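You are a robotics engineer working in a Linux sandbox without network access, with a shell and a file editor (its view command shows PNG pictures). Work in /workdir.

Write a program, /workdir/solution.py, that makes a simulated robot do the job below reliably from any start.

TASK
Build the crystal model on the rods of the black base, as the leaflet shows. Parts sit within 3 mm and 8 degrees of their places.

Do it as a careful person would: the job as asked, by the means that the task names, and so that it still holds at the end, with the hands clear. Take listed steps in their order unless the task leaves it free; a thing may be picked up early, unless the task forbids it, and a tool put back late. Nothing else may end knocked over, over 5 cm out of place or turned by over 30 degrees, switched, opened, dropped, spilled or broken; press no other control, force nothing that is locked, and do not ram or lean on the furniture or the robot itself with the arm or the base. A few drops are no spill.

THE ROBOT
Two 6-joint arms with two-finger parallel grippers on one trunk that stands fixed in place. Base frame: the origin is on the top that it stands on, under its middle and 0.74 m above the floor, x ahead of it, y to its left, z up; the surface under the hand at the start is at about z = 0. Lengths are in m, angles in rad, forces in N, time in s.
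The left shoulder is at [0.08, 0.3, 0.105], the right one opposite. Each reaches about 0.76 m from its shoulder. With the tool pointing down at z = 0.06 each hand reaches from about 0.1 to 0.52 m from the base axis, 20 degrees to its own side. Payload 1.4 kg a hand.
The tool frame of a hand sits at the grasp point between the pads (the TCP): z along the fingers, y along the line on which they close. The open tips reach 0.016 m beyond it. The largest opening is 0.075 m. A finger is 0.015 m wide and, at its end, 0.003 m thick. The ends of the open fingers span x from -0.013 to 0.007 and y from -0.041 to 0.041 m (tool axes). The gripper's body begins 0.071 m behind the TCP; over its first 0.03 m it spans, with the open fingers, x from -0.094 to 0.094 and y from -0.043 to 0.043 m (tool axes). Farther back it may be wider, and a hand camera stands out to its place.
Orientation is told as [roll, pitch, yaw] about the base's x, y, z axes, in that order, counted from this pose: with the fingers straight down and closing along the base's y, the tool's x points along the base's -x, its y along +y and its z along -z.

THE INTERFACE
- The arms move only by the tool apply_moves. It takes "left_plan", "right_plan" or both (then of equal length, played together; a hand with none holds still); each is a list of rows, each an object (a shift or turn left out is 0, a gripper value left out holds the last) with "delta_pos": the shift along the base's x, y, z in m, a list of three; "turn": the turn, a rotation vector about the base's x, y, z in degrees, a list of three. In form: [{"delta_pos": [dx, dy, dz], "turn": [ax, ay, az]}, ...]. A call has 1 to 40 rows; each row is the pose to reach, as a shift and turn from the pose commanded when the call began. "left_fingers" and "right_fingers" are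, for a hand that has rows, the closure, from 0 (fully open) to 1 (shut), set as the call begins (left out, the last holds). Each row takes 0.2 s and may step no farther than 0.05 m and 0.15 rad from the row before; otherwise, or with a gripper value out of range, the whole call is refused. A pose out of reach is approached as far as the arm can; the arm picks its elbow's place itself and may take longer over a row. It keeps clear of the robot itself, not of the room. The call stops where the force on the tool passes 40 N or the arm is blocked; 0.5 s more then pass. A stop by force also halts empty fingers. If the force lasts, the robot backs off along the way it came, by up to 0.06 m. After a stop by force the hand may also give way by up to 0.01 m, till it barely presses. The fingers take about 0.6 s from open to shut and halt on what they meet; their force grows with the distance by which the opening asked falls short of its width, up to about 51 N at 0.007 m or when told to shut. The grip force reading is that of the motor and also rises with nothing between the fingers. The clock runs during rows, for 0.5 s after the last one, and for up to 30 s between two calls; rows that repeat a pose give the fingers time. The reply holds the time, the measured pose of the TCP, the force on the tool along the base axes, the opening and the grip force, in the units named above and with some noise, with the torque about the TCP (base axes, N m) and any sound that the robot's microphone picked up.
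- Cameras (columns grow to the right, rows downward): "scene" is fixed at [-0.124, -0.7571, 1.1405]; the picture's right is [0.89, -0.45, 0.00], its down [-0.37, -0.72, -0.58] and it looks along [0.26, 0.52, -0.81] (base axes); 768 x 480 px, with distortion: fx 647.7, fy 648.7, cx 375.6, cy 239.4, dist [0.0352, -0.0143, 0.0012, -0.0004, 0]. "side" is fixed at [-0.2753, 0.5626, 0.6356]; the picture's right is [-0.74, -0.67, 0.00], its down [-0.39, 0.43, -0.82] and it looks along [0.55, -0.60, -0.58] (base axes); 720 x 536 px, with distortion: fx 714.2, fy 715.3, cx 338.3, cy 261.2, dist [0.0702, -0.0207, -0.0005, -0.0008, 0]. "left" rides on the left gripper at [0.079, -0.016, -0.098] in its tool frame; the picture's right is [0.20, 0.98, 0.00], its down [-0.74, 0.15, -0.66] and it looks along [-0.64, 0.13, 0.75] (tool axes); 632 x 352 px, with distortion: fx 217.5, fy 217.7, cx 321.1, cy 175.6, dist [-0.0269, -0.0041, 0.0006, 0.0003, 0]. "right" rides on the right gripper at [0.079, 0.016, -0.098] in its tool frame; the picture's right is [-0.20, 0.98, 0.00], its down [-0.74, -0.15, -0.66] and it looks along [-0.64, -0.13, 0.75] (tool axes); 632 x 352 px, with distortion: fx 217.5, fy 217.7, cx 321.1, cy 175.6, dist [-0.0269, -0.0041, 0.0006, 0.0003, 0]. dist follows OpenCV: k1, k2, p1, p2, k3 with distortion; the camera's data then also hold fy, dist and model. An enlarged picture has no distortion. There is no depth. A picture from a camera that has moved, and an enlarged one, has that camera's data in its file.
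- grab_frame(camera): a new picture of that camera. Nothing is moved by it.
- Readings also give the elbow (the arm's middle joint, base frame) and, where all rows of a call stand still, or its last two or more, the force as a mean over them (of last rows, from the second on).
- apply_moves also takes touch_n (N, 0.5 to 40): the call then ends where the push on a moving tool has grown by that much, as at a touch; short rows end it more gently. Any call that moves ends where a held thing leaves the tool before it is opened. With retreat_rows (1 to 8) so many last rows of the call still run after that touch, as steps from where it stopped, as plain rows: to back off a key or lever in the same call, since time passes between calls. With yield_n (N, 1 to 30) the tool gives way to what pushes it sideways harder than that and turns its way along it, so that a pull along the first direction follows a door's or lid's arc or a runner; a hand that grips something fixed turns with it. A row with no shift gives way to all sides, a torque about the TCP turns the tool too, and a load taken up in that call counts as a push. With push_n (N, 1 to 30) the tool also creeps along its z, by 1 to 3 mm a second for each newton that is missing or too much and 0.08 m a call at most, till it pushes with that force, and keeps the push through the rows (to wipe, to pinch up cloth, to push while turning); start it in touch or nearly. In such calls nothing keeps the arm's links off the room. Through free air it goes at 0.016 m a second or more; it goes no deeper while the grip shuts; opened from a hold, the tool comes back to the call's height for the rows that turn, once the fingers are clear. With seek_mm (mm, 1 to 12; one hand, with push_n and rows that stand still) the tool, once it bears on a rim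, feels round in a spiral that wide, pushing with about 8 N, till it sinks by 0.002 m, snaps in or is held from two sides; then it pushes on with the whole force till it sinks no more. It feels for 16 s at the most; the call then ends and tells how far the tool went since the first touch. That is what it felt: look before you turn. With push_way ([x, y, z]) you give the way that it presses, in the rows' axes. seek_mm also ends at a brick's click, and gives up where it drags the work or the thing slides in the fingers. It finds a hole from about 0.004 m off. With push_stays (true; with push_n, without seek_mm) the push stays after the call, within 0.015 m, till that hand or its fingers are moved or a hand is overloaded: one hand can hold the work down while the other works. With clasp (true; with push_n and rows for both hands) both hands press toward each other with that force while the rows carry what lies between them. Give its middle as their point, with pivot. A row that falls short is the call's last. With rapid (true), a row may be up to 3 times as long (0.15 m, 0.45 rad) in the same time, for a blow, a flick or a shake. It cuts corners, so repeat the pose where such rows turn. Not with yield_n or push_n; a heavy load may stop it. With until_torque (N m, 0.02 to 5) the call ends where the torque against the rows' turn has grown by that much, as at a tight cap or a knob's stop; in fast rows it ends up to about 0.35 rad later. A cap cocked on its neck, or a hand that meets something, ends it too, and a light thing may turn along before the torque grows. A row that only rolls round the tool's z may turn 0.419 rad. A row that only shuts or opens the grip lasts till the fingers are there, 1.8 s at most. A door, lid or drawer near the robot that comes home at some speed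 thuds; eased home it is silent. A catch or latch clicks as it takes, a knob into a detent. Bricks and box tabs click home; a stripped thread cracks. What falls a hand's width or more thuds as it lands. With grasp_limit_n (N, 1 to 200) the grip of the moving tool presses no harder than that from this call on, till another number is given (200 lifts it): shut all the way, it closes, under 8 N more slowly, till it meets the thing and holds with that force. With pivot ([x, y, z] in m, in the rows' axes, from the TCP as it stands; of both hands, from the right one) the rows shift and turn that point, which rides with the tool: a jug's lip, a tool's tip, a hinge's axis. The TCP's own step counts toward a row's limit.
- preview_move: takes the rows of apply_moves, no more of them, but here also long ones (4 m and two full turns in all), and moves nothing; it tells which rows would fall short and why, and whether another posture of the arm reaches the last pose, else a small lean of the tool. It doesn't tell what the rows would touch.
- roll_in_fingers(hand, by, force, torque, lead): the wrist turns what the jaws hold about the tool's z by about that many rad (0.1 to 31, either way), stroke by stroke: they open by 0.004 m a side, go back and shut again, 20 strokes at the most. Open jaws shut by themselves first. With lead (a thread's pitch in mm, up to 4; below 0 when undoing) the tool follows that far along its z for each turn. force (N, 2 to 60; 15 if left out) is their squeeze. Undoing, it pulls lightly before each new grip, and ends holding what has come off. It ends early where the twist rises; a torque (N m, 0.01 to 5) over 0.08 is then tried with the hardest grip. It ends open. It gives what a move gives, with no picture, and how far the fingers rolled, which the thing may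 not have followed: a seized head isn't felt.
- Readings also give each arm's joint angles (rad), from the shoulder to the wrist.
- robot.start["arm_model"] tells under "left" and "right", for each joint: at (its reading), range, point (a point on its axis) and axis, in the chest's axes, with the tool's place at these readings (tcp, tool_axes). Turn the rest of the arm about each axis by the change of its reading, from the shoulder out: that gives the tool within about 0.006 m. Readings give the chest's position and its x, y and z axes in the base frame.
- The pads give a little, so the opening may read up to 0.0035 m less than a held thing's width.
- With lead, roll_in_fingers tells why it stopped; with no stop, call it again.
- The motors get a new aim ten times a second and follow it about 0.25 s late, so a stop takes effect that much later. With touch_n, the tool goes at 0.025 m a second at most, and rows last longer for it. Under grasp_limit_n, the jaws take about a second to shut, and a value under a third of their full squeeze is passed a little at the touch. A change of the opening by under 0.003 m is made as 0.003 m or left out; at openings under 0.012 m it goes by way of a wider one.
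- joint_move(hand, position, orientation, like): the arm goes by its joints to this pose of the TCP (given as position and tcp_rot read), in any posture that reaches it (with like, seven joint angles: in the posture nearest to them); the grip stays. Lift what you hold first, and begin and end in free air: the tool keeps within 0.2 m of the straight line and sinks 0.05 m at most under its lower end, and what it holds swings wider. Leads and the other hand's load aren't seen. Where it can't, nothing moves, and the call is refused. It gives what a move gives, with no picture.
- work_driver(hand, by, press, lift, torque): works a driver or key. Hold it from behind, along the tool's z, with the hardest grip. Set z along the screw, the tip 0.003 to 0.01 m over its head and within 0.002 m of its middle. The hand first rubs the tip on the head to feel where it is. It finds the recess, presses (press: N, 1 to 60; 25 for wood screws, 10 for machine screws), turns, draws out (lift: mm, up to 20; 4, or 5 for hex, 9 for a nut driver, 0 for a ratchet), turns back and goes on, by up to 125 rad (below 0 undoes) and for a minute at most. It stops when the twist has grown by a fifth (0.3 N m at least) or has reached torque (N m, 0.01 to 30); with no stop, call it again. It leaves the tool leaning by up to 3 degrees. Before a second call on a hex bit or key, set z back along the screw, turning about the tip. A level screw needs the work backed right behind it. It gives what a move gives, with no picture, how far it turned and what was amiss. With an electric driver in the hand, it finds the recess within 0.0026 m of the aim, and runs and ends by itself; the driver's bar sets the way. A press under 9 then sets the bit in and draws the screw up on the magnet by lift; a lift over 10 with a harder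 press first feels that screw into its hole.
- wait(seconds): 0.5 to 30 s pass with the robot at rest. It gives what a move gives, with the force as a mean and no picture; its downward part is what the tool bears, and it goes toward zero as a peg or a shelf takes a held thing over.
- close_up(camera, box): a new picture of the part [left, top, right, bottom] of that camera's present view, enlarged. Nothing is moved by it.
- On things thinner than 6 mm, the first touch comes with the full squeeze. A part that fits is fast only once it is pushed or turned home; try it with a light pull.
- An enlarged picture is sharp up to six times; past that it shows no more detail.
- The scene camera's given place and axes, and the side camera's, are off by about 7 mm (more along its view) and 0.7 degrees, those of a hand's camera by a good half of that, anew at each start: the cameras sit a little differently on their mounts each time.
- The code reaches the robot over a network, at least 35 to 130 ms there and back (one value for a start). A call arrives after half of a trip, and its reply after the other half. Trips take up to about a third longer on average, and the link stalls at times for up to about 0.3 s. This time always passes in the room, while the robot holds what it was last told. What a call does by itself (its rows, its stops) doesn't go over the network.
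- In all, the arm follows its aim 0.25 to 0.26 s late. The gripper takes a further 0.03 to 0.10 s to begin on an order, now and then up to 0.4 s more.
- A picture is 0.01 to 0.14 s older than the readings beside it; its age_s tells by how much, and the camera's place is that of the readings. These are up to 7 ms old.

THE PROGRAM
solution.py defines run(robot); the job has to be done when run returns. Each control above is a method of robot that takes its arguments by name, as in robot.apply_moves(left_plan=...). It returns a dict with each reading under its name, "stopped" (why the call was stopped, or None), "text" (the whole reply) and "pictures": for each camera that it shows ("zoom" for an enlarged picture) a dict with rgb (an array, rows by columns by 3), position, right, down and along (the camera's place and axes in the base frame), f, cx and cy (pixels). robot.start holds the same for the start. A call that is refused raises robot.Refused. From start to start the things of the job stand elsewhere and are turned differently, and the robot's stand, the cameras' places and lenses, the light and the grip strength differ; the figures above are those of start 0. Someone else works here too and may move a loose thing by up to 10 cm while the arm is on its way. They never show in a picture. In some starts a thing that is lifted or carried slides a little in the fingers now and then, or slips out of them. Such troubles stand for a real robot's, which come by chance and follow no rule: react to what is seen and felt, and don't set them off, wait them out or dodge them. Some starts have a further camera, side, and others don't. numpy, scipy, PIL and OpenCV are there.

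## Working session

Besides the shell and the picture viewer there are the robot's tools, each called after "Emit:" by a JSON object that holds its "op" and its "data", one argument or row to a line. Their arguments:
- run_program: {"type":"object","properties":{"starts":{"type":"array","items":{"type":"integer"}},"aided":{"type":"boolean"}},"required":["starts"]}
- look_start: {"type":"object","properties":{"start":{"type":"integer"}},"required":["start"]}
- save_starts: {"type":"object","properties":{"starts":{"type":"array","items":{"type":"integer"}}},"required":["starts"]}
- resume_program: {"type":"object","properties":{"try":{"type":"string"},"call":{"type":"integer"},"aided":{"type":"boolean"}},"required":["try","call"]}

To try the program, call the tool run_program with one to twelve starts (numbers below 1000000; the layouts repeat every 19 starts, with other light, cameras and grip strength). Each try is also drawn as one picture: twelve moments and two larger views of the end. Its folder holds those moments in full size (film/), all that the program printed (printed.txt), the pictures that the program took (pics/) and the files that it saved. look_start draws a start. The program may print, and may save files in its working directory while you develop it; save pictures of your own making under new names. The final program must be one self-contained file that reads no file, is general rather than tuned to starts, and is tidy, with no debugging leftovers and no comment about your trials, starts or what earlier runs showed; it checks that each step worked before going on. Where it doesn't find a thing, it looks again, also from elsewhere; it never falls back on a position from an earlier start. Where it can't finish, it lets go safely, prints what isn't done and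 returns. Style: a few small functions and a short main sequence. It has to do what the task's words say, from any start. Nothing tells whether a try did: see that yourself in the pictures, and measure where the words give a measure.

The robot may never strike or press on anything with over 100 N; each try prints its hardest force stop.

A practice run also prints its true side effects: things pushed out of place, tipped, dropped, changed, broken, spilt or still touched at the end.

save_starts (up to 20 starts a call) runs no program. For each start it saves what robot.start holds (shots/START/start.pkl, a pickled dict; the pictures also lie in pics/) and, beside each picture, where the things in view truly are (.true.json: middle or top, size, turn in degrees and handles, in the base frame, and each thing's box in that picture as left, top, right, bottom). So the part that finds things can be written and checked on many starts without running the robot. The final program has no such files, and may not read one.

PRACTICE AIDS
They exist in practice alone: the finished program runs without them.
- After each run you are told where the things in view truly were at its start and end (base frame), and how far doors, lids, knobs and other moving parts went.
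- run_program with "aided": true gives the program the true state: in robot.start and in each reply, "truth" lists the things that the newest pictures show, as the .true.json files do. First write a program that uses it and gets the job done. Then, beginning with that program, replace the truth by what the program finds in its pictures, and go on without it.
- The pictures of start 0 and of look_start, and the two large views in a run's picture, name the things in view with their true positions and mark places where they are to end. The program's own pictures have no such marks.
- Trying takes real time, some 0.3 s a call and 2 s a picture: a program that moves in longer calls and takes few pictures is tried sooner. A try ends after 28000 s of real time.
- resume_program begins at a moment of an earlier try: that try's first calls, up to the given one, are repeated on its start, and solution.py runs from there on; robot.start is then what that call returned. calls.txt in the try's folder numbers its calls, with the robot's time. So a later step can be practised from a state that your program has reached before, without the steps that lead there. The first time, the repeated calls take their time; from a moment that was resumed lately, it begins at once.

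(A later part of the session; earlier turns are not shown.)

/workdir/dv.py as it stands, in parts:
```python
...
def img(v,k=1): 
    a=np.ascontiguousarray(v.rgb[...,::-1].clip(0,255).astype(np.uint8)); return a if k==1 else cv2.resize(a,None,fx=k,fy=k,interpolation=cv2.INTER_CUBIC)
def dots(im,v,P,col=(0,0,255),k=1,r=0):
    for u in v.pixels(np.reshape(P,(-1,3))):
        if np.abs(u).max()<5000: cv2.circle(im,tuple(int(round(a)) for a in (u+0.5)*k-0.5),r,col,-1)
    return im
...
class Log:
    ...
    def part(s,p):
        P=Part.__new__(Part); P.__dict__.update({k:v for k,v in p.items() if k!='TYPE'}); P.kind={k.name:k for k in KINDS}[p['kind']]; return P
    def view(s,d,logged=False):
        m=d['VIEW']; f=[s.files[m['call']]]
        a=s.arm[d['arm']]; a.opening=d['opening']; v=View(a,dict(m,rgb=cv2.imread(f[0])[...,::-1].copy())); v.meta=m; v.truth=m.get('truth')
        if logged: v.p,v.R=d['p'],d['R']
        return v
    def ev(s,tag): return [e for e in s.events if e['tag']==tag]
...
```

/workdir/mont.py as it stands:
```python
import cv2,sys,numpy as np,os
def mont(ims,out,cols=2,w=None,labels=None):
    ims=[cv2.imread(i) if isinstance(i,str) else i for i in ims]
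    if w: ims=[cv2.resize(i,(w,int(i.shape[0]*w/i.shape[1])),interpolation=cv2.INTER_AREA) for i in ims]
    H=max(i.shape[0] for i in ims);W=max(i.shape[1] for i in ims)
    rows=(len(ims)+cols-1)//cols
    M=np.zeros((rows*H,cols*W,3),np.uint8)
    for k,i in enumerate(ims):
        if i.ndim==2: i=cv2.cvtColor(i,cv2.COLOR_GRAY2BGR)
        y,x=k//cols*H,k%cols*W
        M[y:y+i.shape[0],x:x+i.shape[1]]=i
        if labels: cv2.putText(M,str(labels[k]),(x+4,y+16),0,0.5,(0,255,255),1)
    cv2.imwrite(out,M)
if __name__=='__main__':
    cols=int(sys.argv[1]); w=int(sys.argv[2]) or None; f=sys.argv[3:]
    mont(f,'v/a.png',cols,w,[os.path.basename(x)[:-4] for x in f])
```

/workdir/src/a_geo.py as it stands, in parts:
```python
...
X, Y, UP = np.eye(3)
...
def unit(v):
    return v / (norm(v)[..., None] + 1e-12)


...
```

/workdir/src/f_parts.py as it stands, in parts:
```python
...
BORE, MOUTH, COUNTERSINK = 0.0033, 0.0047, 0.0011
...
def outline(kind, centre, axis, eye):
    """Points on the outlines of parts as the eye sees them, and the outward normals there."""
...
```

```bash
cd /workdir && grep -v inspect runs/010_start30/out.txt | cut -c1-210 | sed 's/ cpu[0-9]* real[0-9]*//' | head -120; tail -1 runs/010_start30/out.txt
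```

```text
[49 96s] base [ 0.4217 -0.0286  0.      0.      0.      0.0906] (array([ 0.7, -0.1,  0.2, -1.1, -0.1, -0.4]), array([ 0.9,  2.3,  1.7,  5.6, -2.5, -0.2])) (array([ 0.3, -0.1, -0. , -2.1,  0.1, -1.
[128 232s] pick orange spacer left at [0.5156 0.145  0.0215] seen [-0.0956  0.64   -0.0577] True lean 25.0
[136 240s] gripped 0.0122 [-0.5589 -0.0106  0.6888]
[141 245s] thread orange spacer 0 cost 0.0 heading -50.0 depth 0.076 of 0.076
[145 254s] watcher 88 elev 21.0 cos 0.23 dist 0.233
[150 258s]    view left rod [ 0.2088 -0.6088  0.5989] part [0.5543 0.0682 0.4123] [0.77 0.49 0.  ]
[151 258s]    view right rod [-0.013   0.159   0.1698] part [-0.1895  1.0464  1.6078] [0.63 0.42 0.  ]
[151 258s] gauge change [ 0.0017 -1.0029 -0.8194] tilt 2.1 tip [ 0.4947 -0.8773 -0.3573] held [ 1.7999  0.4548 15.9527]
[152 258s]    view left rod [ 0.2311 -0.168   0.3341] part [ 0.8029 -0.7204 -0.3384] [0.76 0.5  0.  ]
[153 258s]    view right rod [-0.4576  1.1213  0.4948] part [-0.4729  1.1761  1.0677] [0.62 0.41 0.  ]
[153 258s] gauge change [ 0.053  -0.0327 -0.2533] tilt 0.4 tip [ 0.6586 -0.9828 -0.3893] held [ 1.5925  0.4913 15.8037]
[154 260s]    sink [ 1.1309 -1.0925 12.3221] pressed 0.0 lag [ 1.808   1.2319 -9.6881] [7.1, -4.4, 4.0]
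[155 260s]    sink [-0.0918  0.1959  9.111 ] pressed 0.0 lag [ 1.6507  1.4743 -8.8643] [5.5, -5.5, 2.6]
[156 261s]    sink [-0.3025  0.6961  4.1975] pressed 0 lag [ 1.289   2.2257 -9.7825] [3.2, -1.8, 1.0]
[157 262s]    sink [0.6056 0.1113 4.4095] pressed 0.0 lag [ 1.8184  2.4112 -5.5893] [1.9, -2.0, 0.6]
[158 263s]    sink [ 0.507  -0.0923 -0.0071] pressed 0 lag [ 2.2947  2.3438 -5.9973] [2.9, -3.7, 0.3]
[160 264s]    sink [ 0.0015  0.003  12.8873] pressed 0 lag [ 2.6919  2.3568 -6.0872] [2.4, -1.1, 1.2]
[161 265s]    sink [ 0.9927  0.5316 10.5046] pressed 0 lag [ 3.6781  2.8944 -6.465 ] [6.9, -6.0, 3.5]
[162 266s]    sink [-0.702  -0.5998  7.9908] pressed 0 lag [ 2.9617  2.3006 -6.9729] [0.3, -0.9, 0.0]
[163 267s]    sink [-0.6042 -0.5996  7.6919] pressed 1.4 lag [ 2.3324  1.726  -5.2737] [4.4, -4.1, 3.2]
[164 268s]    sink [-0.5045 -0.295   5.6825] pressed 1.1 lag [ 1.8151  1.4442 -5.2813] [3.2, -2.8, 1.3]
[165 268s]    sink [0.3847 0.2304 0.6888] pressed 0 lag [ 2.1951  1.6806 -8.2744] [3.4, -3.3, 1.7]
[166 269s]    sink [-0.4167 -0.8813 59.2879] pressed 0 lag [ 1.6985  0.8694 -7.6756] [4.3, -3.6, 1.6]
[167 270s]    sink [ 0.1747 -0.4627 52.7868] pressed 0 lag [ 1.8056  0.467  -8.1711] [3.2, -2.6, 0.6]
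[168 271s]    sink [ 0.0598 -0.6581 47.9075] pressed 0.2 lag [ 1.7947 -0.1308 -7.0422] [2.9, -3.5, 1.6]
[169 271s]    sink [-0.0379 -0.8581 44.6989] pressed 2.1 lag [ 1.6897 -0.9275 -4.2491] [1.6, -1.4, 2.1]
[170 272s]    sink [ 1.3463  0.6773 40.5067] pressed 3.0 lag [ 3.0117 -0.226  -2.4381] [1.3, -1.4, 0.5]
[171 273s]    sink [ 0.6383  0.0726 37.9297] pressed 5.5 lag [ 3.6371 -0.1533  0.9781] [4.1, -2.9, 2.7]
[171 273s] lowered False [  0.6383   0.0726 -38.0703]
[183 287s] pick purple ball right at [ 0.4468 -0.1734  0.0268] seen [ 4.0342  0.1579 -2.4029] True lean 25.0
[191 296s] gripped 0.0318 [ 0.1193 -0.9481 -1.9621]
[193 298s] thread purple ball 0 cost 0.0 heading 50.0 depth 0.029 of 0.029
[196 306s] watcher 99 elev 18.0 cos -0.27 dist 0.256
[201 309s]    view right rod [-0.9301  0.7563 -0.2524] part [ 0.2642 -0.3664  0.3325] [0.78 0.7  0.24]
[202 309s]    view left rod [-0.8298 -0.3248 -0.1989] part [-2.4088 -1.5379  1.1222] [0.68 0.42 0.19]
[202 309s] gauge change [ 0.7695  2.8614 -1.33  ] tilt 0.0 tip [ 1.1593  2.6063 -1.0796] held [-3.3473 -0.4627  5.1563]
[207 313s]    view right rod [-1.3754  0.2758 -1.1103] part [-0.2612 -0.0278 -0.3222] [0.76 0.71 0.29]
[208 313s]    view left rod [-2.6187 -1.7986  1.1003] part [-2.7076 -1.5748  0.6498] [0.68 0.44 0.18]
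[208 313s] gauge change [-0.4724  0.8779 -0.1601] tilt 0.0 tip [ 0.4626  3.4896 -1.5852] held [-3.0741 -0.2859  5.409 ]
[209 314s]    sink [-1.0372 -0.2541 12.7862] pressed 0.0 lag [1.2978 0.5865 4.1848] [1.9, 0.0, 1.2]
[210 315s]    sink [-1.5194 -0.6645 10.4546] pressed 0.0 lag [-0.183  -0.0509  5.8585] [-1.1, -1.1, 0.2]
[211 316s]    sink [1.0629 1.1425 7.62  ] pressed 0.0 lag [0.9435 1.1385 7.0349] [-0.3, -0.2, 0.8]
[212 317s]    sink [-0.5128  0.151   0.4562] pressed 0 lag [0.5198 1.3556 3.8663] [2.2, 1.0, 1.9]
[214 318s]    sink [-0.2125  0.0556 13.0579] pressed 0 lag [0.1236 1.5935 3.4729] [2.8, 1.8, 3.1]
[215 319s]    sink [-0.8011 -0.5317  7.8428] pressed 0 lag [-0.6372  1.0912  0.2606] [2.4, 0.8, 2.5]
[216 320s]    sink [-0.1005 -0.3359  7.5603] pressed 1.4 lag [-0.723   0.7675  1.9716] [3.1, 3.4, 1.5]
[217 321s]    sink [-0.4014  0.0657  4.4578] pressed 0.0 lag [-1.0913  0.8579  0.8647] [5.0, 2.9, 2.2]
[218 322s]    sink [-0.4986 -0.1287  0.8678] pressed 0 lag [-1.5569  0.7544 -0.7331] [2.3, 1.7, 0.5]
[219 322s]    sink [ 0.0182 -0.634  -3.7152] pressed 0 lag [-1.5242  0.1336 -3.4587] [5.0, 3.6, 1.3]
[220 323s]    sink [-0.1869 -0.4246  9.7038] pressed 1.5 lag [-1.7291 -0.3046 -1.0494] [1.9, 0.7, 0.6]
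[221 324s]    sink [ 0.0322 -1.0369  6.2002] pressed 3.1 lag [-1.6871 -1.3325  1.44  ] [-1.2, -0.8, 0.3]
[222 325s]    sink [-0.5879 -0.0134  3.5032] pressed 5.5 lag [-2.2273 -1.3159  4.7345] [0.9, 1.3, 1.7]
[222 325s] lowered False [ -0.5879  -0.0134 -25.4968]
[234 339s] pick green ball right at [ 0.2935 -0.0273  0.0188] seen [ 0.2062  1.1877 -0.7819] True lean 30.0
[237 344s] gripped 0.0333 [ 0.4095  0.0949 -1.6376]
[239 347s] thread green ball 3 cost 0.37 heading 50.0 depth 0.085 of 0.121
[242 355s] watcher 170 elev 21.0 cos -0.23 dist 0.25
[247 358s]    view right rod [ 0.3112 -0.7709 -0.5193] part [ 0.3647 -0.3614 -0.2571] [0.61 0.66 0.25]
[248 358s]    view left rod [-0.2044 -0.5796  0.8999] part [-0.1721  0.1549 -0.6775] [0.66 0.44 0.21]
[248 358s] gauge change [-0.1605 -0.5111  0.75  ] tilt 0.0 tip [ 0.1208 -0.9479  0.5374] held [-2.6112 -0.4974  5.7269]
[249 360s]    sink [1.4636 0.0686 5.1227] pressed 0.0 lag [ 1.1531  2.1369 -5.8781] [5.2, 2.4, 2.7]
[250 361s]    sink [-0.4281 -0.0158  1.19  ] pressed 0 lag [ 0.7068  2.1134 -5.7674] [4.3, 1.4, 1.3]
[251 362s]    sink [-0.4343 -0.8313 -1.2657] pressed 0 lag [ 0.2727  1.2807 -6.0266] [3.0, 2.1, 2.2]
[258 367s]    sink [ 0.8535  0.269  20.63  ] pressed 0.0 lag [0.7682 1.7656 2.8566] [0.6, 0.4, 0.8]
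[259 368s]    sink [ 0.1711 -0.3345 18.0002] pressed 0 lag [0.9606 1.441  2.2297] [4.4, 3.1, 2.8]
[260 369s]    sink [-0.0185 -0.0198 14.8676] pressed 0 lag [0.9613 1.4327 1.1072] [2.3, 0.5, 1.5]
[261 370s]    sink [-0.2037  0.2036  9.0321] pressed 0 lag [ 0.7951  1.6556 -2.7041] [3.3, 1.8, 1.9]
[262 370s]    sink [-0.2918 -0.4079  3.5538] pressed 0 lag [ 0.5431  1.2655 -6.1526] [4.2, 3.3, 1.6]
[263 371s]    sink [ 0.1021 -0.1125  1.6857] pressed 0 lag [ 0.6487  1.1556 -6.0179] [4.3, 2.5, 1.3]
[264 372s]    sink [-0.2341 -0.0288  0.4066] pressed 0.4 lag [ 0.4283  1.1343 -5.283 ] [4.1, 2.6, 1.1]
[265 373s]    sink [-0.3448  0.7876 72.543 ] pressed 4.3 lag [ 0.022   1.891  -0.1036] [4.2, 2.7, 2.7]
[266 374s]    sink [ 0.1847 -0.5293 70.2311] pressed 7.1 lag [0.2204 1.3662 3.5824] [3.2, 1.8, 2.4]
[266 374s] lowered False [  0.1847  -0.5293 -14.7186]
[269 375s] SOUND ['heard: thud']
[277 383s] pick green ball left at [0.3903 0.3183 0.028 ] seen [-0.8604 -1.042  -1.2099] True lean 30.0
[283 391s] gripped 0.0337 [-0.3169 -0.4633 -2.0526]
[285 393s] thread green ball 4 cost 0.38 heading -50.0 depth 0.085 of 0.121
[289 405s] watcher 160 elev 24.0 cos 0.31 dist 0.292
[294 409s]    view left rod [1.5736 0.8548 0.8695] part [ 0.0003 -0.1254 -1.171 ] [0.66 0.63 0.26]
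[295 409s]    view right rod [ 1.3335 -0.1064  2.2769] part [ 1.8013 -3.605  -0.417 ] [0.69 0.51 0.22]
[295 409s] gauge change [-0.8731  3.2823  3.0969] tilt 0.0 tip [-1.2145  3.4786  2.1076] held [-1.991  -0.1411  5.7755]
[300 413s]    view left rod [-0.4786 -1.612   1.1536] part [ 0.5338 -0.9665 -0.1843] [0.62 0.63 0.29]
[301 413s]    view right rod [ 2.1825 -3.7167  0.1252] part [ 2.1724 -2.9814  1.2205] [0.68 0.53 0.22]
[301 413s] gauge change [-0.5759 -1.0635  0.1031] tilt 0.0 tip [-1.9664  2.1237  2.4018] held [-2.1841 -0.4614  5.6634]
[306 417s]    view left rod [ 0.0143 -0.1021  0.1246] part [ 1.3142 -0.5278 -0.6747] [0.65 0.62 0.3 ]
[307 417s]    view right rod [ 1.9925 -2.8841  0.6796] part [ 2.2338 -2.9427  1.4389] [0.67 0.52 0.23]
[307 417s] gauge change [-0.6669 -0.1748 -0.0727] tilt 0.0 tip [-2.3178  2.3663  2.1771] held [-2.0052  0.048   5.7369]
[308 418s]    sink [-0.5404 -0.3012  9.156 ] pressed 0 lag [-0.4427  1.4296  3.9344] [2.9, -1.1, 3.3]
[309 419s]    sink [-0.1426  0.1103  1.2208] pressed 0 lag [-0.5183  1.4959  0.0171] [3.5, -2.3, 2.7]
[310 420s]    sink [-0.1665 -0.6797 -6.0494] pressed 0 lag [-0.6017  0.7644 -5.0164] [5.3, -1.7, 3.1]
[313 422s]    sink [0.1136 0.138  8.1801] pressed 1.4 lag [-0.952   0.0574 -3.7889] [3.9, -2.3, 2.9]
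[314 423s]    sink [0.0123 0.3377 4.5621] pressed 0 lag [-0.9522  0.4037 -5.4017] [3.8, -2.6, 0.8]
[315 424s]    sink [-0.0834 -0.2665  3.5617] pressed 0.7 lag [-1.0575  0.1526 -4.4069] [3.0, -2.6, 2.1]
[316 425s]    sink [ 0.212   0.0411 -0.2474] pressed 0 lag [-0.8561  0.2003 -6.2149] [3.5, -3.0, 1.0]
[317 426s]    sink [ 0.3088 -0.1547 66.6542] pressed 0 lag [-0.6063  0.0844 -5.8262] [3.7, -2.5, 2.0]
[318 426s]    sink [-0.1131 -0.5469 66.3111] pressed 4.8 lag [-0.7205 -0.4617 -0.1499] [4.0, -2.0, 2.5]
[319 427s]    sink [-0.4205 -0.7463 66.0293] pressed 9.6 lag [-1.1248 -1.2189  5.5826] [3.9, -2.0, 4.2]
[319 427s] lowered False [ -0.4205  -0.7463 -18.4824]
[322 429s] SOUND ['heard: thud']
[326 431s] end
[326 431s cpu47 real656] end
```

```bash
cd /workdir && cat > t10.py <<'E'
from dv import *
L=Log(sys.argv[1]); ims=[];lab=[]
for e in L.ev('gauge')[int(sys.argv[2]):int(sys.argv[3])]:
    v=L.view(e['view'],True); P=L.part(e['seen']); im=img(v)
    dots(im,v,outline(P.kind,P.centre[None],P.axis[None],v.p)[0],r=1)
    side=unit(np.cross(e['rod']-v.p,UP)); dots(im,v,e['rod']+np.array([s*side*0.003-z*UP for s in (-1,1) for z in (0.003,0.01,0.018,0.026)]+[0*UP]),(255,0,0),r=1)
    if P.kind.ball: dots(im,v,P.centre+np.array([[1],[-1]])*e['bore']*(P.kind.half-COUNTERSINK),(255,0,255),r=2)
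    ims.append(im[:,130:-130]); lab.append(f"{e['call']} {e['eye']} "+' '.join(f'{s:.2f}' for s in e['scores']))
mont(ims,'v/a.png',5,None,lab)
E
python3 t10.py 010_start30 0 20
```

```text
(no output)
```

View /workdir/v/a.png

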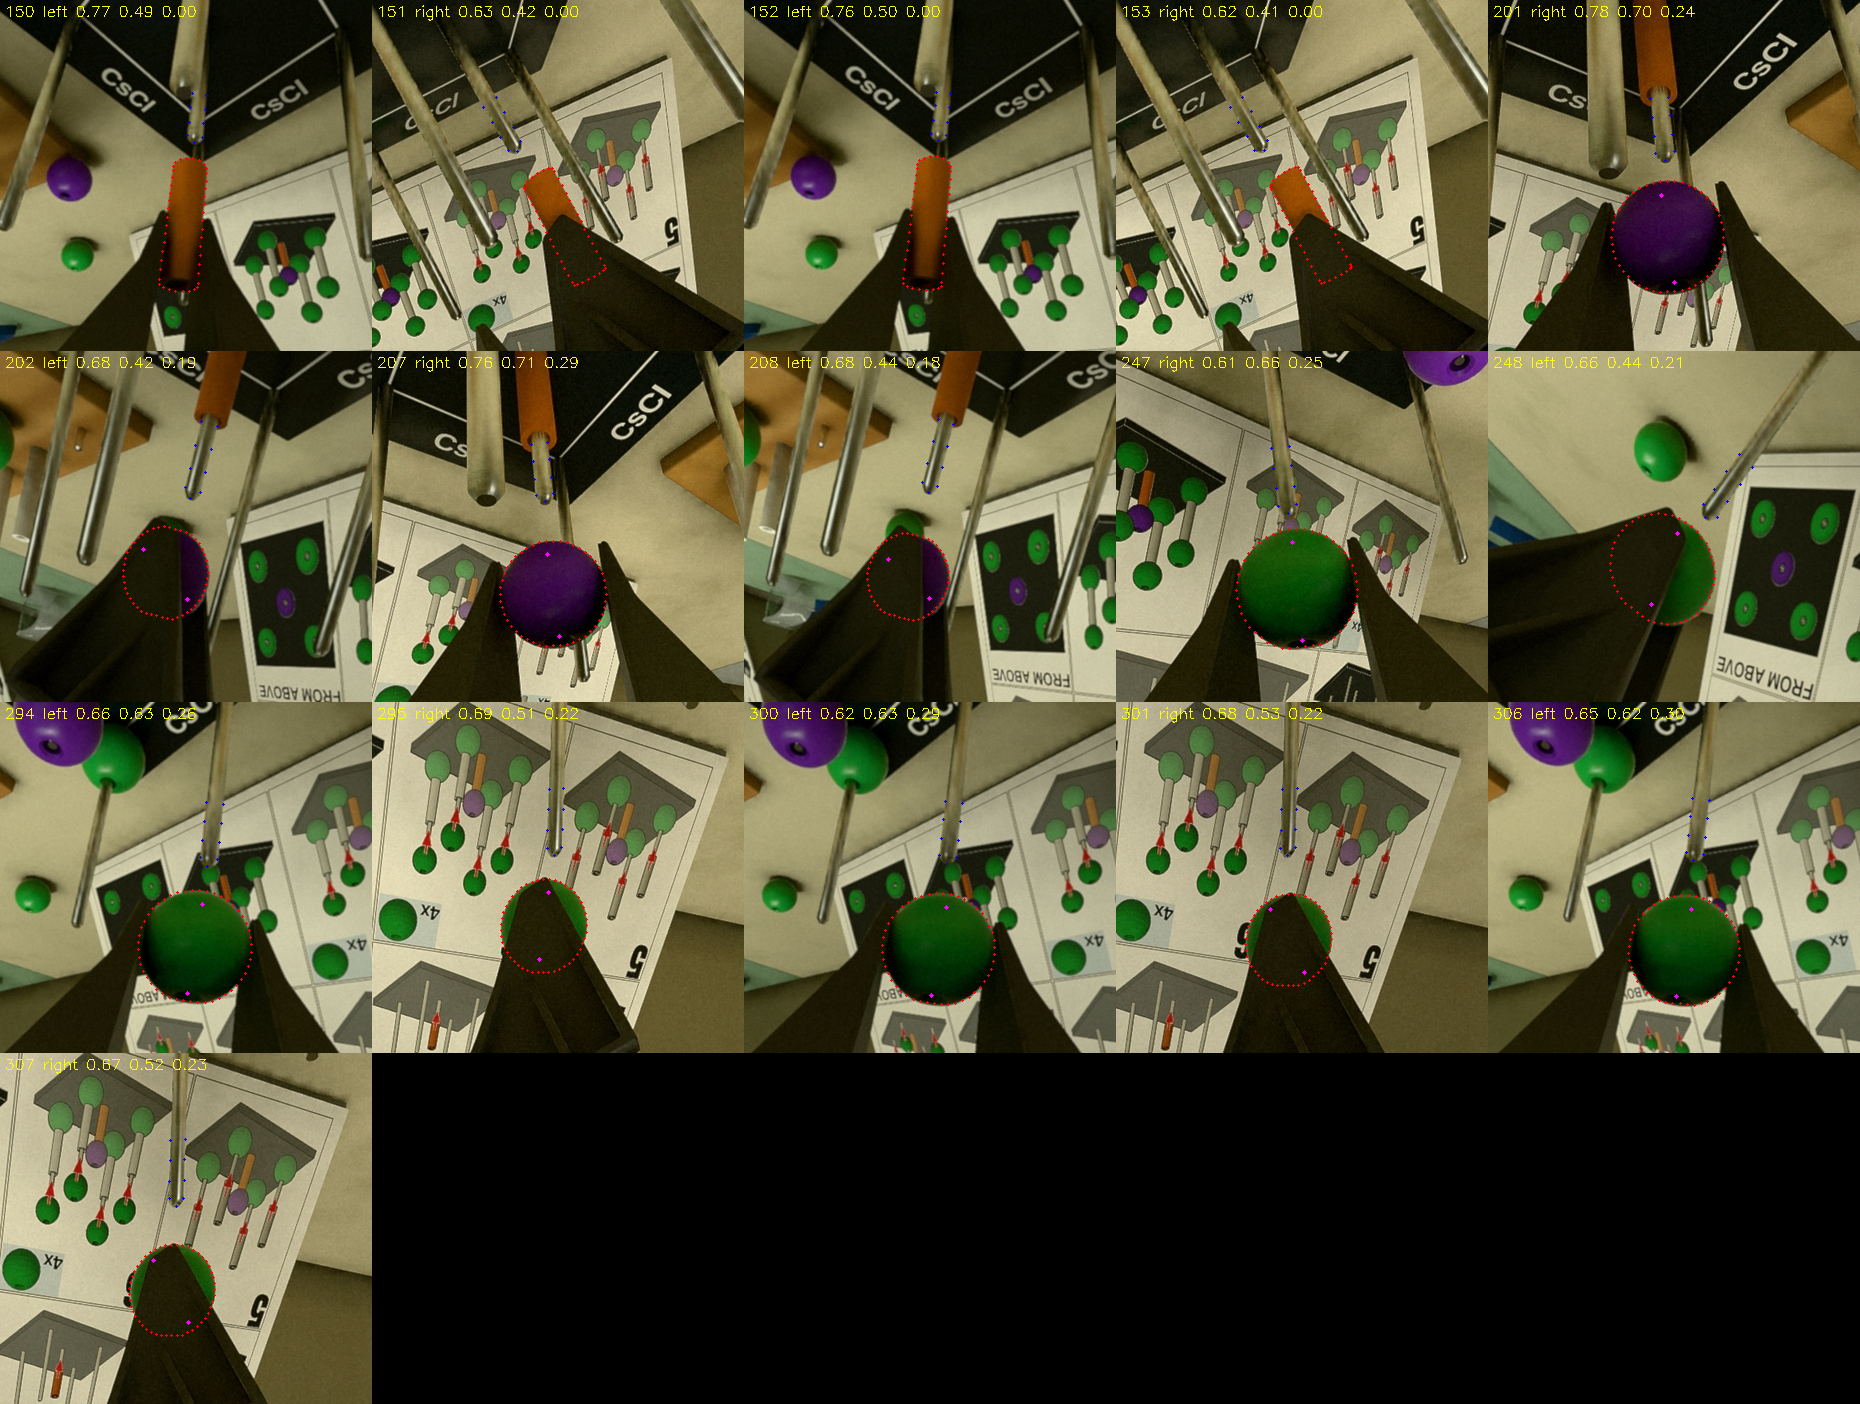

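```bash
cd /workdir && ls && wc -l src/*.py && cat src/a_geo.py src/b_arm.py
```

```text
build.sh
cal.pkl
cal2.pkl
chk.py
chk2.py
dv.py
lib0.py
mont.py
old
pics
plot.py
runs
shots
solution.py
src
start0
t1.py
t10.py
t2.py
t3.py
t4.py
t5.py
t6.py
t7.py
t8.py
t9.py
v
vis0.py
x1.py
x2.py
x3.py
  110 src/a_geo.py
  170 src/b_arm.py
  101 src/c_base.py
  147 src/d_room.py
  104 src/e_setup.py
  159 src/f_parts.py
   95 src/g_find.py
  111 src/h_plan.py
  206 src/i_hand.py
   50 src/j_main.py
   46 src/z_dev.py
 1299 total
"""Builds the CsCl crystal model: threads spacers and balls on the rods in the leaflet's order."""
import cv2
import numpy as np
from scipy.optimize import least_squares
from scipy.spatial import cKDTree
from scipy.spatial.transform import Rotation

X, Y, UP = np.eye(3)
RNG = np.random.default_rng(0)

# The kit.
PLATE_TOP, PLATE_HALF, SQUARE_HALF = 0.012, 0.075, 0.0445
ROD_RADIUS = 0.003
ROD_TIPS = np.array([[0, 0, 0.088]] + [[x, y, 0.133] for x in (-0.045, 0.045) for y in (-0.045, 0.045)])
BOARD_HALF, BOARD_TOP = np.array([0.065, 0.12]), 0.012
LEAFLET_HALF, LEAFLET_SLANT, LEAFLET_LEAN = 0.21, 0.31, 0.555

# The arms.
DOWN = np.diag([-1.0, 1.0, -1.0])
UPPER_ARM, FOREARM, CRANK = 0.264, np.hypot(0.245, 0.06), np.arctan2(0.06, 0.245)
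WRIST_LINK, TCP_FROM_WRIST = 0.074, np.array([0.044, 0, 0.1662])
LIMITS = np.array([[-2.0, -1.5, 0.45, -1.5, -1.5, -2.0], [2.0, 2.0, 2.98, 1.5, 1.5, 2.0]])
FINGERTIPS = np.array([[0.0053, -0.039, 0.016], [0.0053, 0.039, 0.016]])
WIDEST = 0.075


# ---------------------------------------------------------------- geometry

def norm(v):
    return np.linalg.norm(v, axis=-1)


def unit(v):
    return v / (norm(v)[..., None] + 1e-12)


def turn(vector):
    return Rotation.from_rotvec(vector).as_matrix()


def turn_of(matrix):
    return Rotation.from_matrix(matrix).as_rotvec()


def about(axis, angle):
    return turn(np.multiply.outer(angle, axis))


def grid(*axes):
    return np.stack(np.meshgrid(*axes, indexing="ij"), -1)


def placed(points, p, R):
    """Points of a body at each of the given poses."""
    return points @ np.swapaxes(R, -1, -2) + p[..., None, :]


def hand_axes(heading, lean):
    """Tool axes with level jaws, the fingers leaning from straight down toward the heading."""
    return about(UP, heading) @ about(Y, -lean) @ DOWN


def links(side, q):
    """Shoulder, elbow, end of the forearm and wrist for the joint angles q."""
    yaw, lift, bend, pitch = q.T[:4]
    out = np.stack([np.cos(yaw), np.sin(yaw), 0 * yaw], -1)
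    chain = [np.array([0.06, 0.3 * side, 0.105]) + 0.02 * out]
    for length, angle in (UPPER_ARM, lift), (FOREARM, lift + bend - CRANK), (WRIST_LINK, lift + bend + pitch):
        chain.append(chain[-1] + length * (out * np.sin(angle)[..., None] + UP * np.cos(angle)[..., None]))
    return np.stack(chain)


def forward(side, q):
    yaw, lift, bend, pitch, sway, roll = q.T
    R = about(UP, yaw) @ about(Y, lift + bend + pitch - np.pi) @ about(X, sway) @ about(UP, roll) @ DOWN
    return links(side, q)[-1] + R @ TCP_FROM_WRIST, R


def inverse(side, p, R):
    """Joint angles for tool poses; a pose out of reach gives a stretched arm, outside LIMITS."""
    x, y, z = (p - R @ TCP_FROM_WRIST - [0.06, 0.3 * side, 0.105]).T
    yaw = np.arctan2(y, x)
    M = about(UP, -yaw) @ R
    lean, sway = np.arctan2(M[..., 0, 2], -M[..., 2, 2]), np.arcsin(np.clip(M[..., 1, 2], -1, 1))
    M = about(X, -sway) @ about(Y, lean) @ M @ DOWN
    r, z = np.hypot(x, y) - 0.02 - WRIST_LINK * np.sin(lean), z + WRIST_LINK * np.cos(lean)
    cosine = (r * r + z * z - UPPER_ARM ** 2 - FOREARM ** 2) / (2 * UPPER_ARM * FOREARM)
    elbow = np.arccos(np.clip(cosine, -1, 1))
    lift = np.arctan2(r, z) - np.arctan2(FOREARM * np.sin(elbow), UPPER_ARM + FOREARM * np.cos(elbow))
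    bend = elbow + CRANK
    return np.stack([yaw, lift, bend, np.pi - lean - lift - bend, sway, np.arctan2(M[..., 1, 0], M[..., 0, 0])], -1)


def shell(low, high, step):
    """Points on the faces of a box."""
    points = grid(*[np.linspace(a, b, int((b - a) / step) + 2) for a, b in zip(low, high)]).reshape(-1, 3)
    return points[(np.isclose(points, low) | np.isclose(points, high)).any(1)]


def hand_pieces(side, opening):
    """Surface points of the two fingers, the slide, the motors, the strut and the camera, in the tool frame."""
    finger = np.unique(np.vstack([shell([max(-0.006 - back, -0.095), opening / 2, 0.016 - back],
                                        [0.007, opening / 2 + min(0.003 + 0.33 * back, 0.026), 0.016 - back], 0.009)
                                  for back in np.arange(0, 0.08, 0.007)]), axis=0)
    slide = max(0.044, opening / 2 + 0.026)
    return [finger, finger * [1, -1, 1],
            shell([-0.097, -slide, -0.08], [0.007, slide, -0.064], 0.012),
            shell([-0.1, -0.036, -0.2], [-0.014, 0.036, -0.087], 0.025),
            shell([-0.015, -0.018, -0.122], [0.075, 0.018, -0.11], 0.015),
            shell([0.071, -0.018 * side - 0.016, -0.124], [0.103, -0.018 * side + 0.016, -0.092], 0.012)]


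# ---------------------------------------------------------------- arms

class Trouble(Exception):
    """A step did not work out."""


class Arm:
    """One arm. Its poses are true ones: the readings corrected by the calibration."""

    def __init__(self, robot, name, side):
        self.robot, self.name, self.side = robot, name, side
        self.offsets, self.mount_error = np.zeros(6), np.zeros(6)
        self.held = None
        self.take(robot.start)
        self.command = self.read

    def take(self, reply):
        R = Rotation.from_euler("xyz", reply[self.name + "_tcp_rot"]).as_matrix() @ DOWN
        self.read = inverse(self.side, np.array(reply[self.name + "_position"]), R)
        self.opening = reply[self.name + "_opening"]

    @property
    def q(self):
        return self.read + self.offsets

    @property
    def pose(self):
        return forward(self.side, self.q)

    def mount(self, error):
        """The camera's place and axes (right, down, along) in the tool frame."""
        along, right = unit(np.array([[-0.6427, 0.1333 * self.side, 0.7545], [0.2031 * self.side, 0.9792, 0]]))
        axes = np.array([right, np.cross(along, right), along]).T
        return [0.0786, -0.016 * self.side, -0.0982] + error[:3], turn(error[3:]) @ axes

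    def camera(self, q, error=None):
        p, R = forward(self.side, q)
        place, axes = self.mount(self.mount_error if error is None else error)
        return p + R @ place, R @ axes

    def leeway(self, q):
        """How far the joints are from their nearest limit; negative out of reach."""
        return np.min([np.minimum(a - LIMITS[0], LIMITS[1] - a) for a in (q, q - self.offsets)], axis=(0, -1))

    def shape(self):
        return np.vstack([*hand_pieces(self.side, self.opening), *([self.held.box(0.005)] if self.held else [])])

    def body(self, q):
        """Points on the hand and points along the links, for each posture."""
        joints = links(self.side, q)
        bones = np.concatenate([np.linspace(joints[k], joints[k + 1], 9, axis=1) for k in range(3)], axis=1)
        return placed(self.shape()[::7], *forward(self.side, q)), bones

    def own_room(self, q):
        """Gap between the hand and its own upper arm."""
        hand, bones = self.body(q)
        return norm(hand[:, :, None] - bones[:, None, :9]).min((1, 2)) - 0.04

    def play(self, commands, **options):
        """Send joint commands as rows; tells whether they ran without a stop."""
        (p0, R0), (p, R) = forward(self.side, self.command), forward(self.side, np.array(commands))
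        rows = [{"delta_pos": d.tolist(), "turn": t.tolist()} for d, t in zip(p - p0, np.degrees(turn_of(R @ R0.T)))]
        reply = self.robot.apply_moves(**{self.name + "_plan": rows}, **options)
        self.take(reply)
        self.command = self.read if reply["stopped"] else commands[-1]
        return not reply["stopped"]

    def travel(self, waypoints):
        """Move through free air, joint by joint in step."""
        commands = [self.command]
        for goal in waypoints:
            p, R = forward(self.side, np.linspace(commands[-1], goal - self.offsets, 20))
            stride = max(norm(np.diff(p, axis=0)).max() / 0.04, norm(turn_of(R[1:] @ R[:-1].swapaxes(1, 2))).max() / 0.13)
            commands += list(np.linspace(commands[-1], goal - self.offsets, int(20 * stride) + 2)[1:])
        commands.append(commands[-1])
        for first in range(1, len(commands), 40):
            if not self.play(commands[first:first + 40]):
                raise Trouble(f"the {self.name} arm was stopped on its way")
        self.command = self.command + 0.3 * (self.read - self.command)

    def slide(self, p, R, stride=0.012, **options):
        """Move straight to a pose nearby, allowing for the present lag behind the command."""
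        p0, R0 = self.pose
        swing = turn_of(R @ R0.T)
        t = np.linspace(0, 1, int(max(norm(p - p0) / stride, norm(swing) / 0.08)) + 2)[1:, None]
        path = inverse(self.side, p0 + t * (p - p0), turn(t * swing) @ R0)
        return self.play(path + self.command - self.q, **options)

    def settle(self, p, R, tolerance=0.001, tries=5):
        for _ in range(tries):
            if norm(self.pose[0] - p) < tolerance or not self.slide(p, R):
                return

    def jaws(self, opening, force=200, rows=3):
        self.play([self.command] * rows, grasp_limit_n=force, **{self.name + "_fingers": 1 - opening / WIDEST})

    def look(self, points=None, border=12):
        """A picture from this hand, enlarged on the points if there are any."""
        if points is None:
            return View(self, self.robot.grab_frame(camera=self.name)["pictures"][self.name])
        pixels = wide_pixels(points, *self.camera(self.q))
        low, high = pixels.min(0) - border, pixels.max(0) + border
        size = np.minimum(PICTURE * max(*(high - low) / PICTURE, 1 / 6), PICTURE)
        corner = np.clip((low + high - size) / 2, 0, PICTURE - size)
        reply = self.robot.close_up(camera=self.name, box=[int(v) for v in (*corner, *corner + size)])
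        return View(self, reply["pictures"]["zoom"])


# ---------------------------------------------------------------- pictures

PICTURE, FOCAL, CENTRE = np.array([632, 352]), 217.5, np.array([321.1, 175.6])


def wide_pixels(points, p, R):
    local = (points - p[..., None, :]) @ R
    return CENTRE + FOCAL * local[..., :2] / np.maximum(local[..., 2:], 1e-3)


def blur(image, sigma):
    return cv2.GaussianBlur(image, (0, 0), sigma)


class View:
    """A hand camera's picture without distortion, with the place that it was taken from."""

    def __init__(self, arm, picture):
        self.arm, self.f, self.centre = arm, picture["f"], np.array([picture["cx"], picture["cy"]])
        self.rgb = picture["rgb"].astype(np.float32)
        if "dist" in picture:
            K = np.array([[self.f, 0, self.centre[0]], [0, self.f, self.centre[1]], [0, 0, 1]])
            self.rgb = cv2.undistort(self.rgb, K, np.array(picture["dist"]))
        self.grey = self.rgb.mean(2)
        self.opening = arm.opening
        place, axes = arm.mount(np.zeros(6))
        tool = np.array([picture[k] for k in ("right", "down", "along")]).T @ axes.T
        self.read = inverse(arm.side, picture["position"] - tool @ place, tool)
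        self.place()

    def place(self):
        self.p, self.R = self.arm.camera(self.read + self.arm.offsets)

    def past_hand(self, image):
        """The image with NaN where the camera's own hand is in the way."""
        place, axes = self.arm.mount(self.arm.mount_error)
        image = image.copy()
        for piece in hand_pieces(self.arm.side, self.opening - 0.003)[:3]:
            pixels = (wide_pixels(piece, place, axes) - CENTRE) * self.f / FOCAL + self.centre
            cv2.fillConvexPoly(image, cv2.convexHull(np.int32(pixels)), [np.nan] * 4)
        return image

    def pixels(self, points):
        local = (points - self.p) @ self.R
        return self.centre + self.f * local[..., :2] / np.maximum(local[..., 2:], 1e-3)

    def rays(self, pixels):
        flat = (pixels - self.centre) / self.f
        return unit(flat @ self.R.T[:2] + self.R[:, 2])

    def scale(self, point):
        """Pixels to the metre at a point."""
        return self.f / norm(point - self.p)

    def at(self, image, points):
        """The image's values where the points appear; NaN outside the picture."""
        pixels = self.pixels(points).reshape(-1, 2).astype(np.float32)
        table = np.resize(pixels, (len(pixels) // 1024 + 1, 1024, 2))
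        values = cv2.remap(image, table, None, cv2.INTER_LINEAR, borderValue=[np.nan] * 4)
        return values.reshape(-1, *image.shape[2:])[:len(pixels)].reshape(points.shape[:-1] + image.shape[2:])
```

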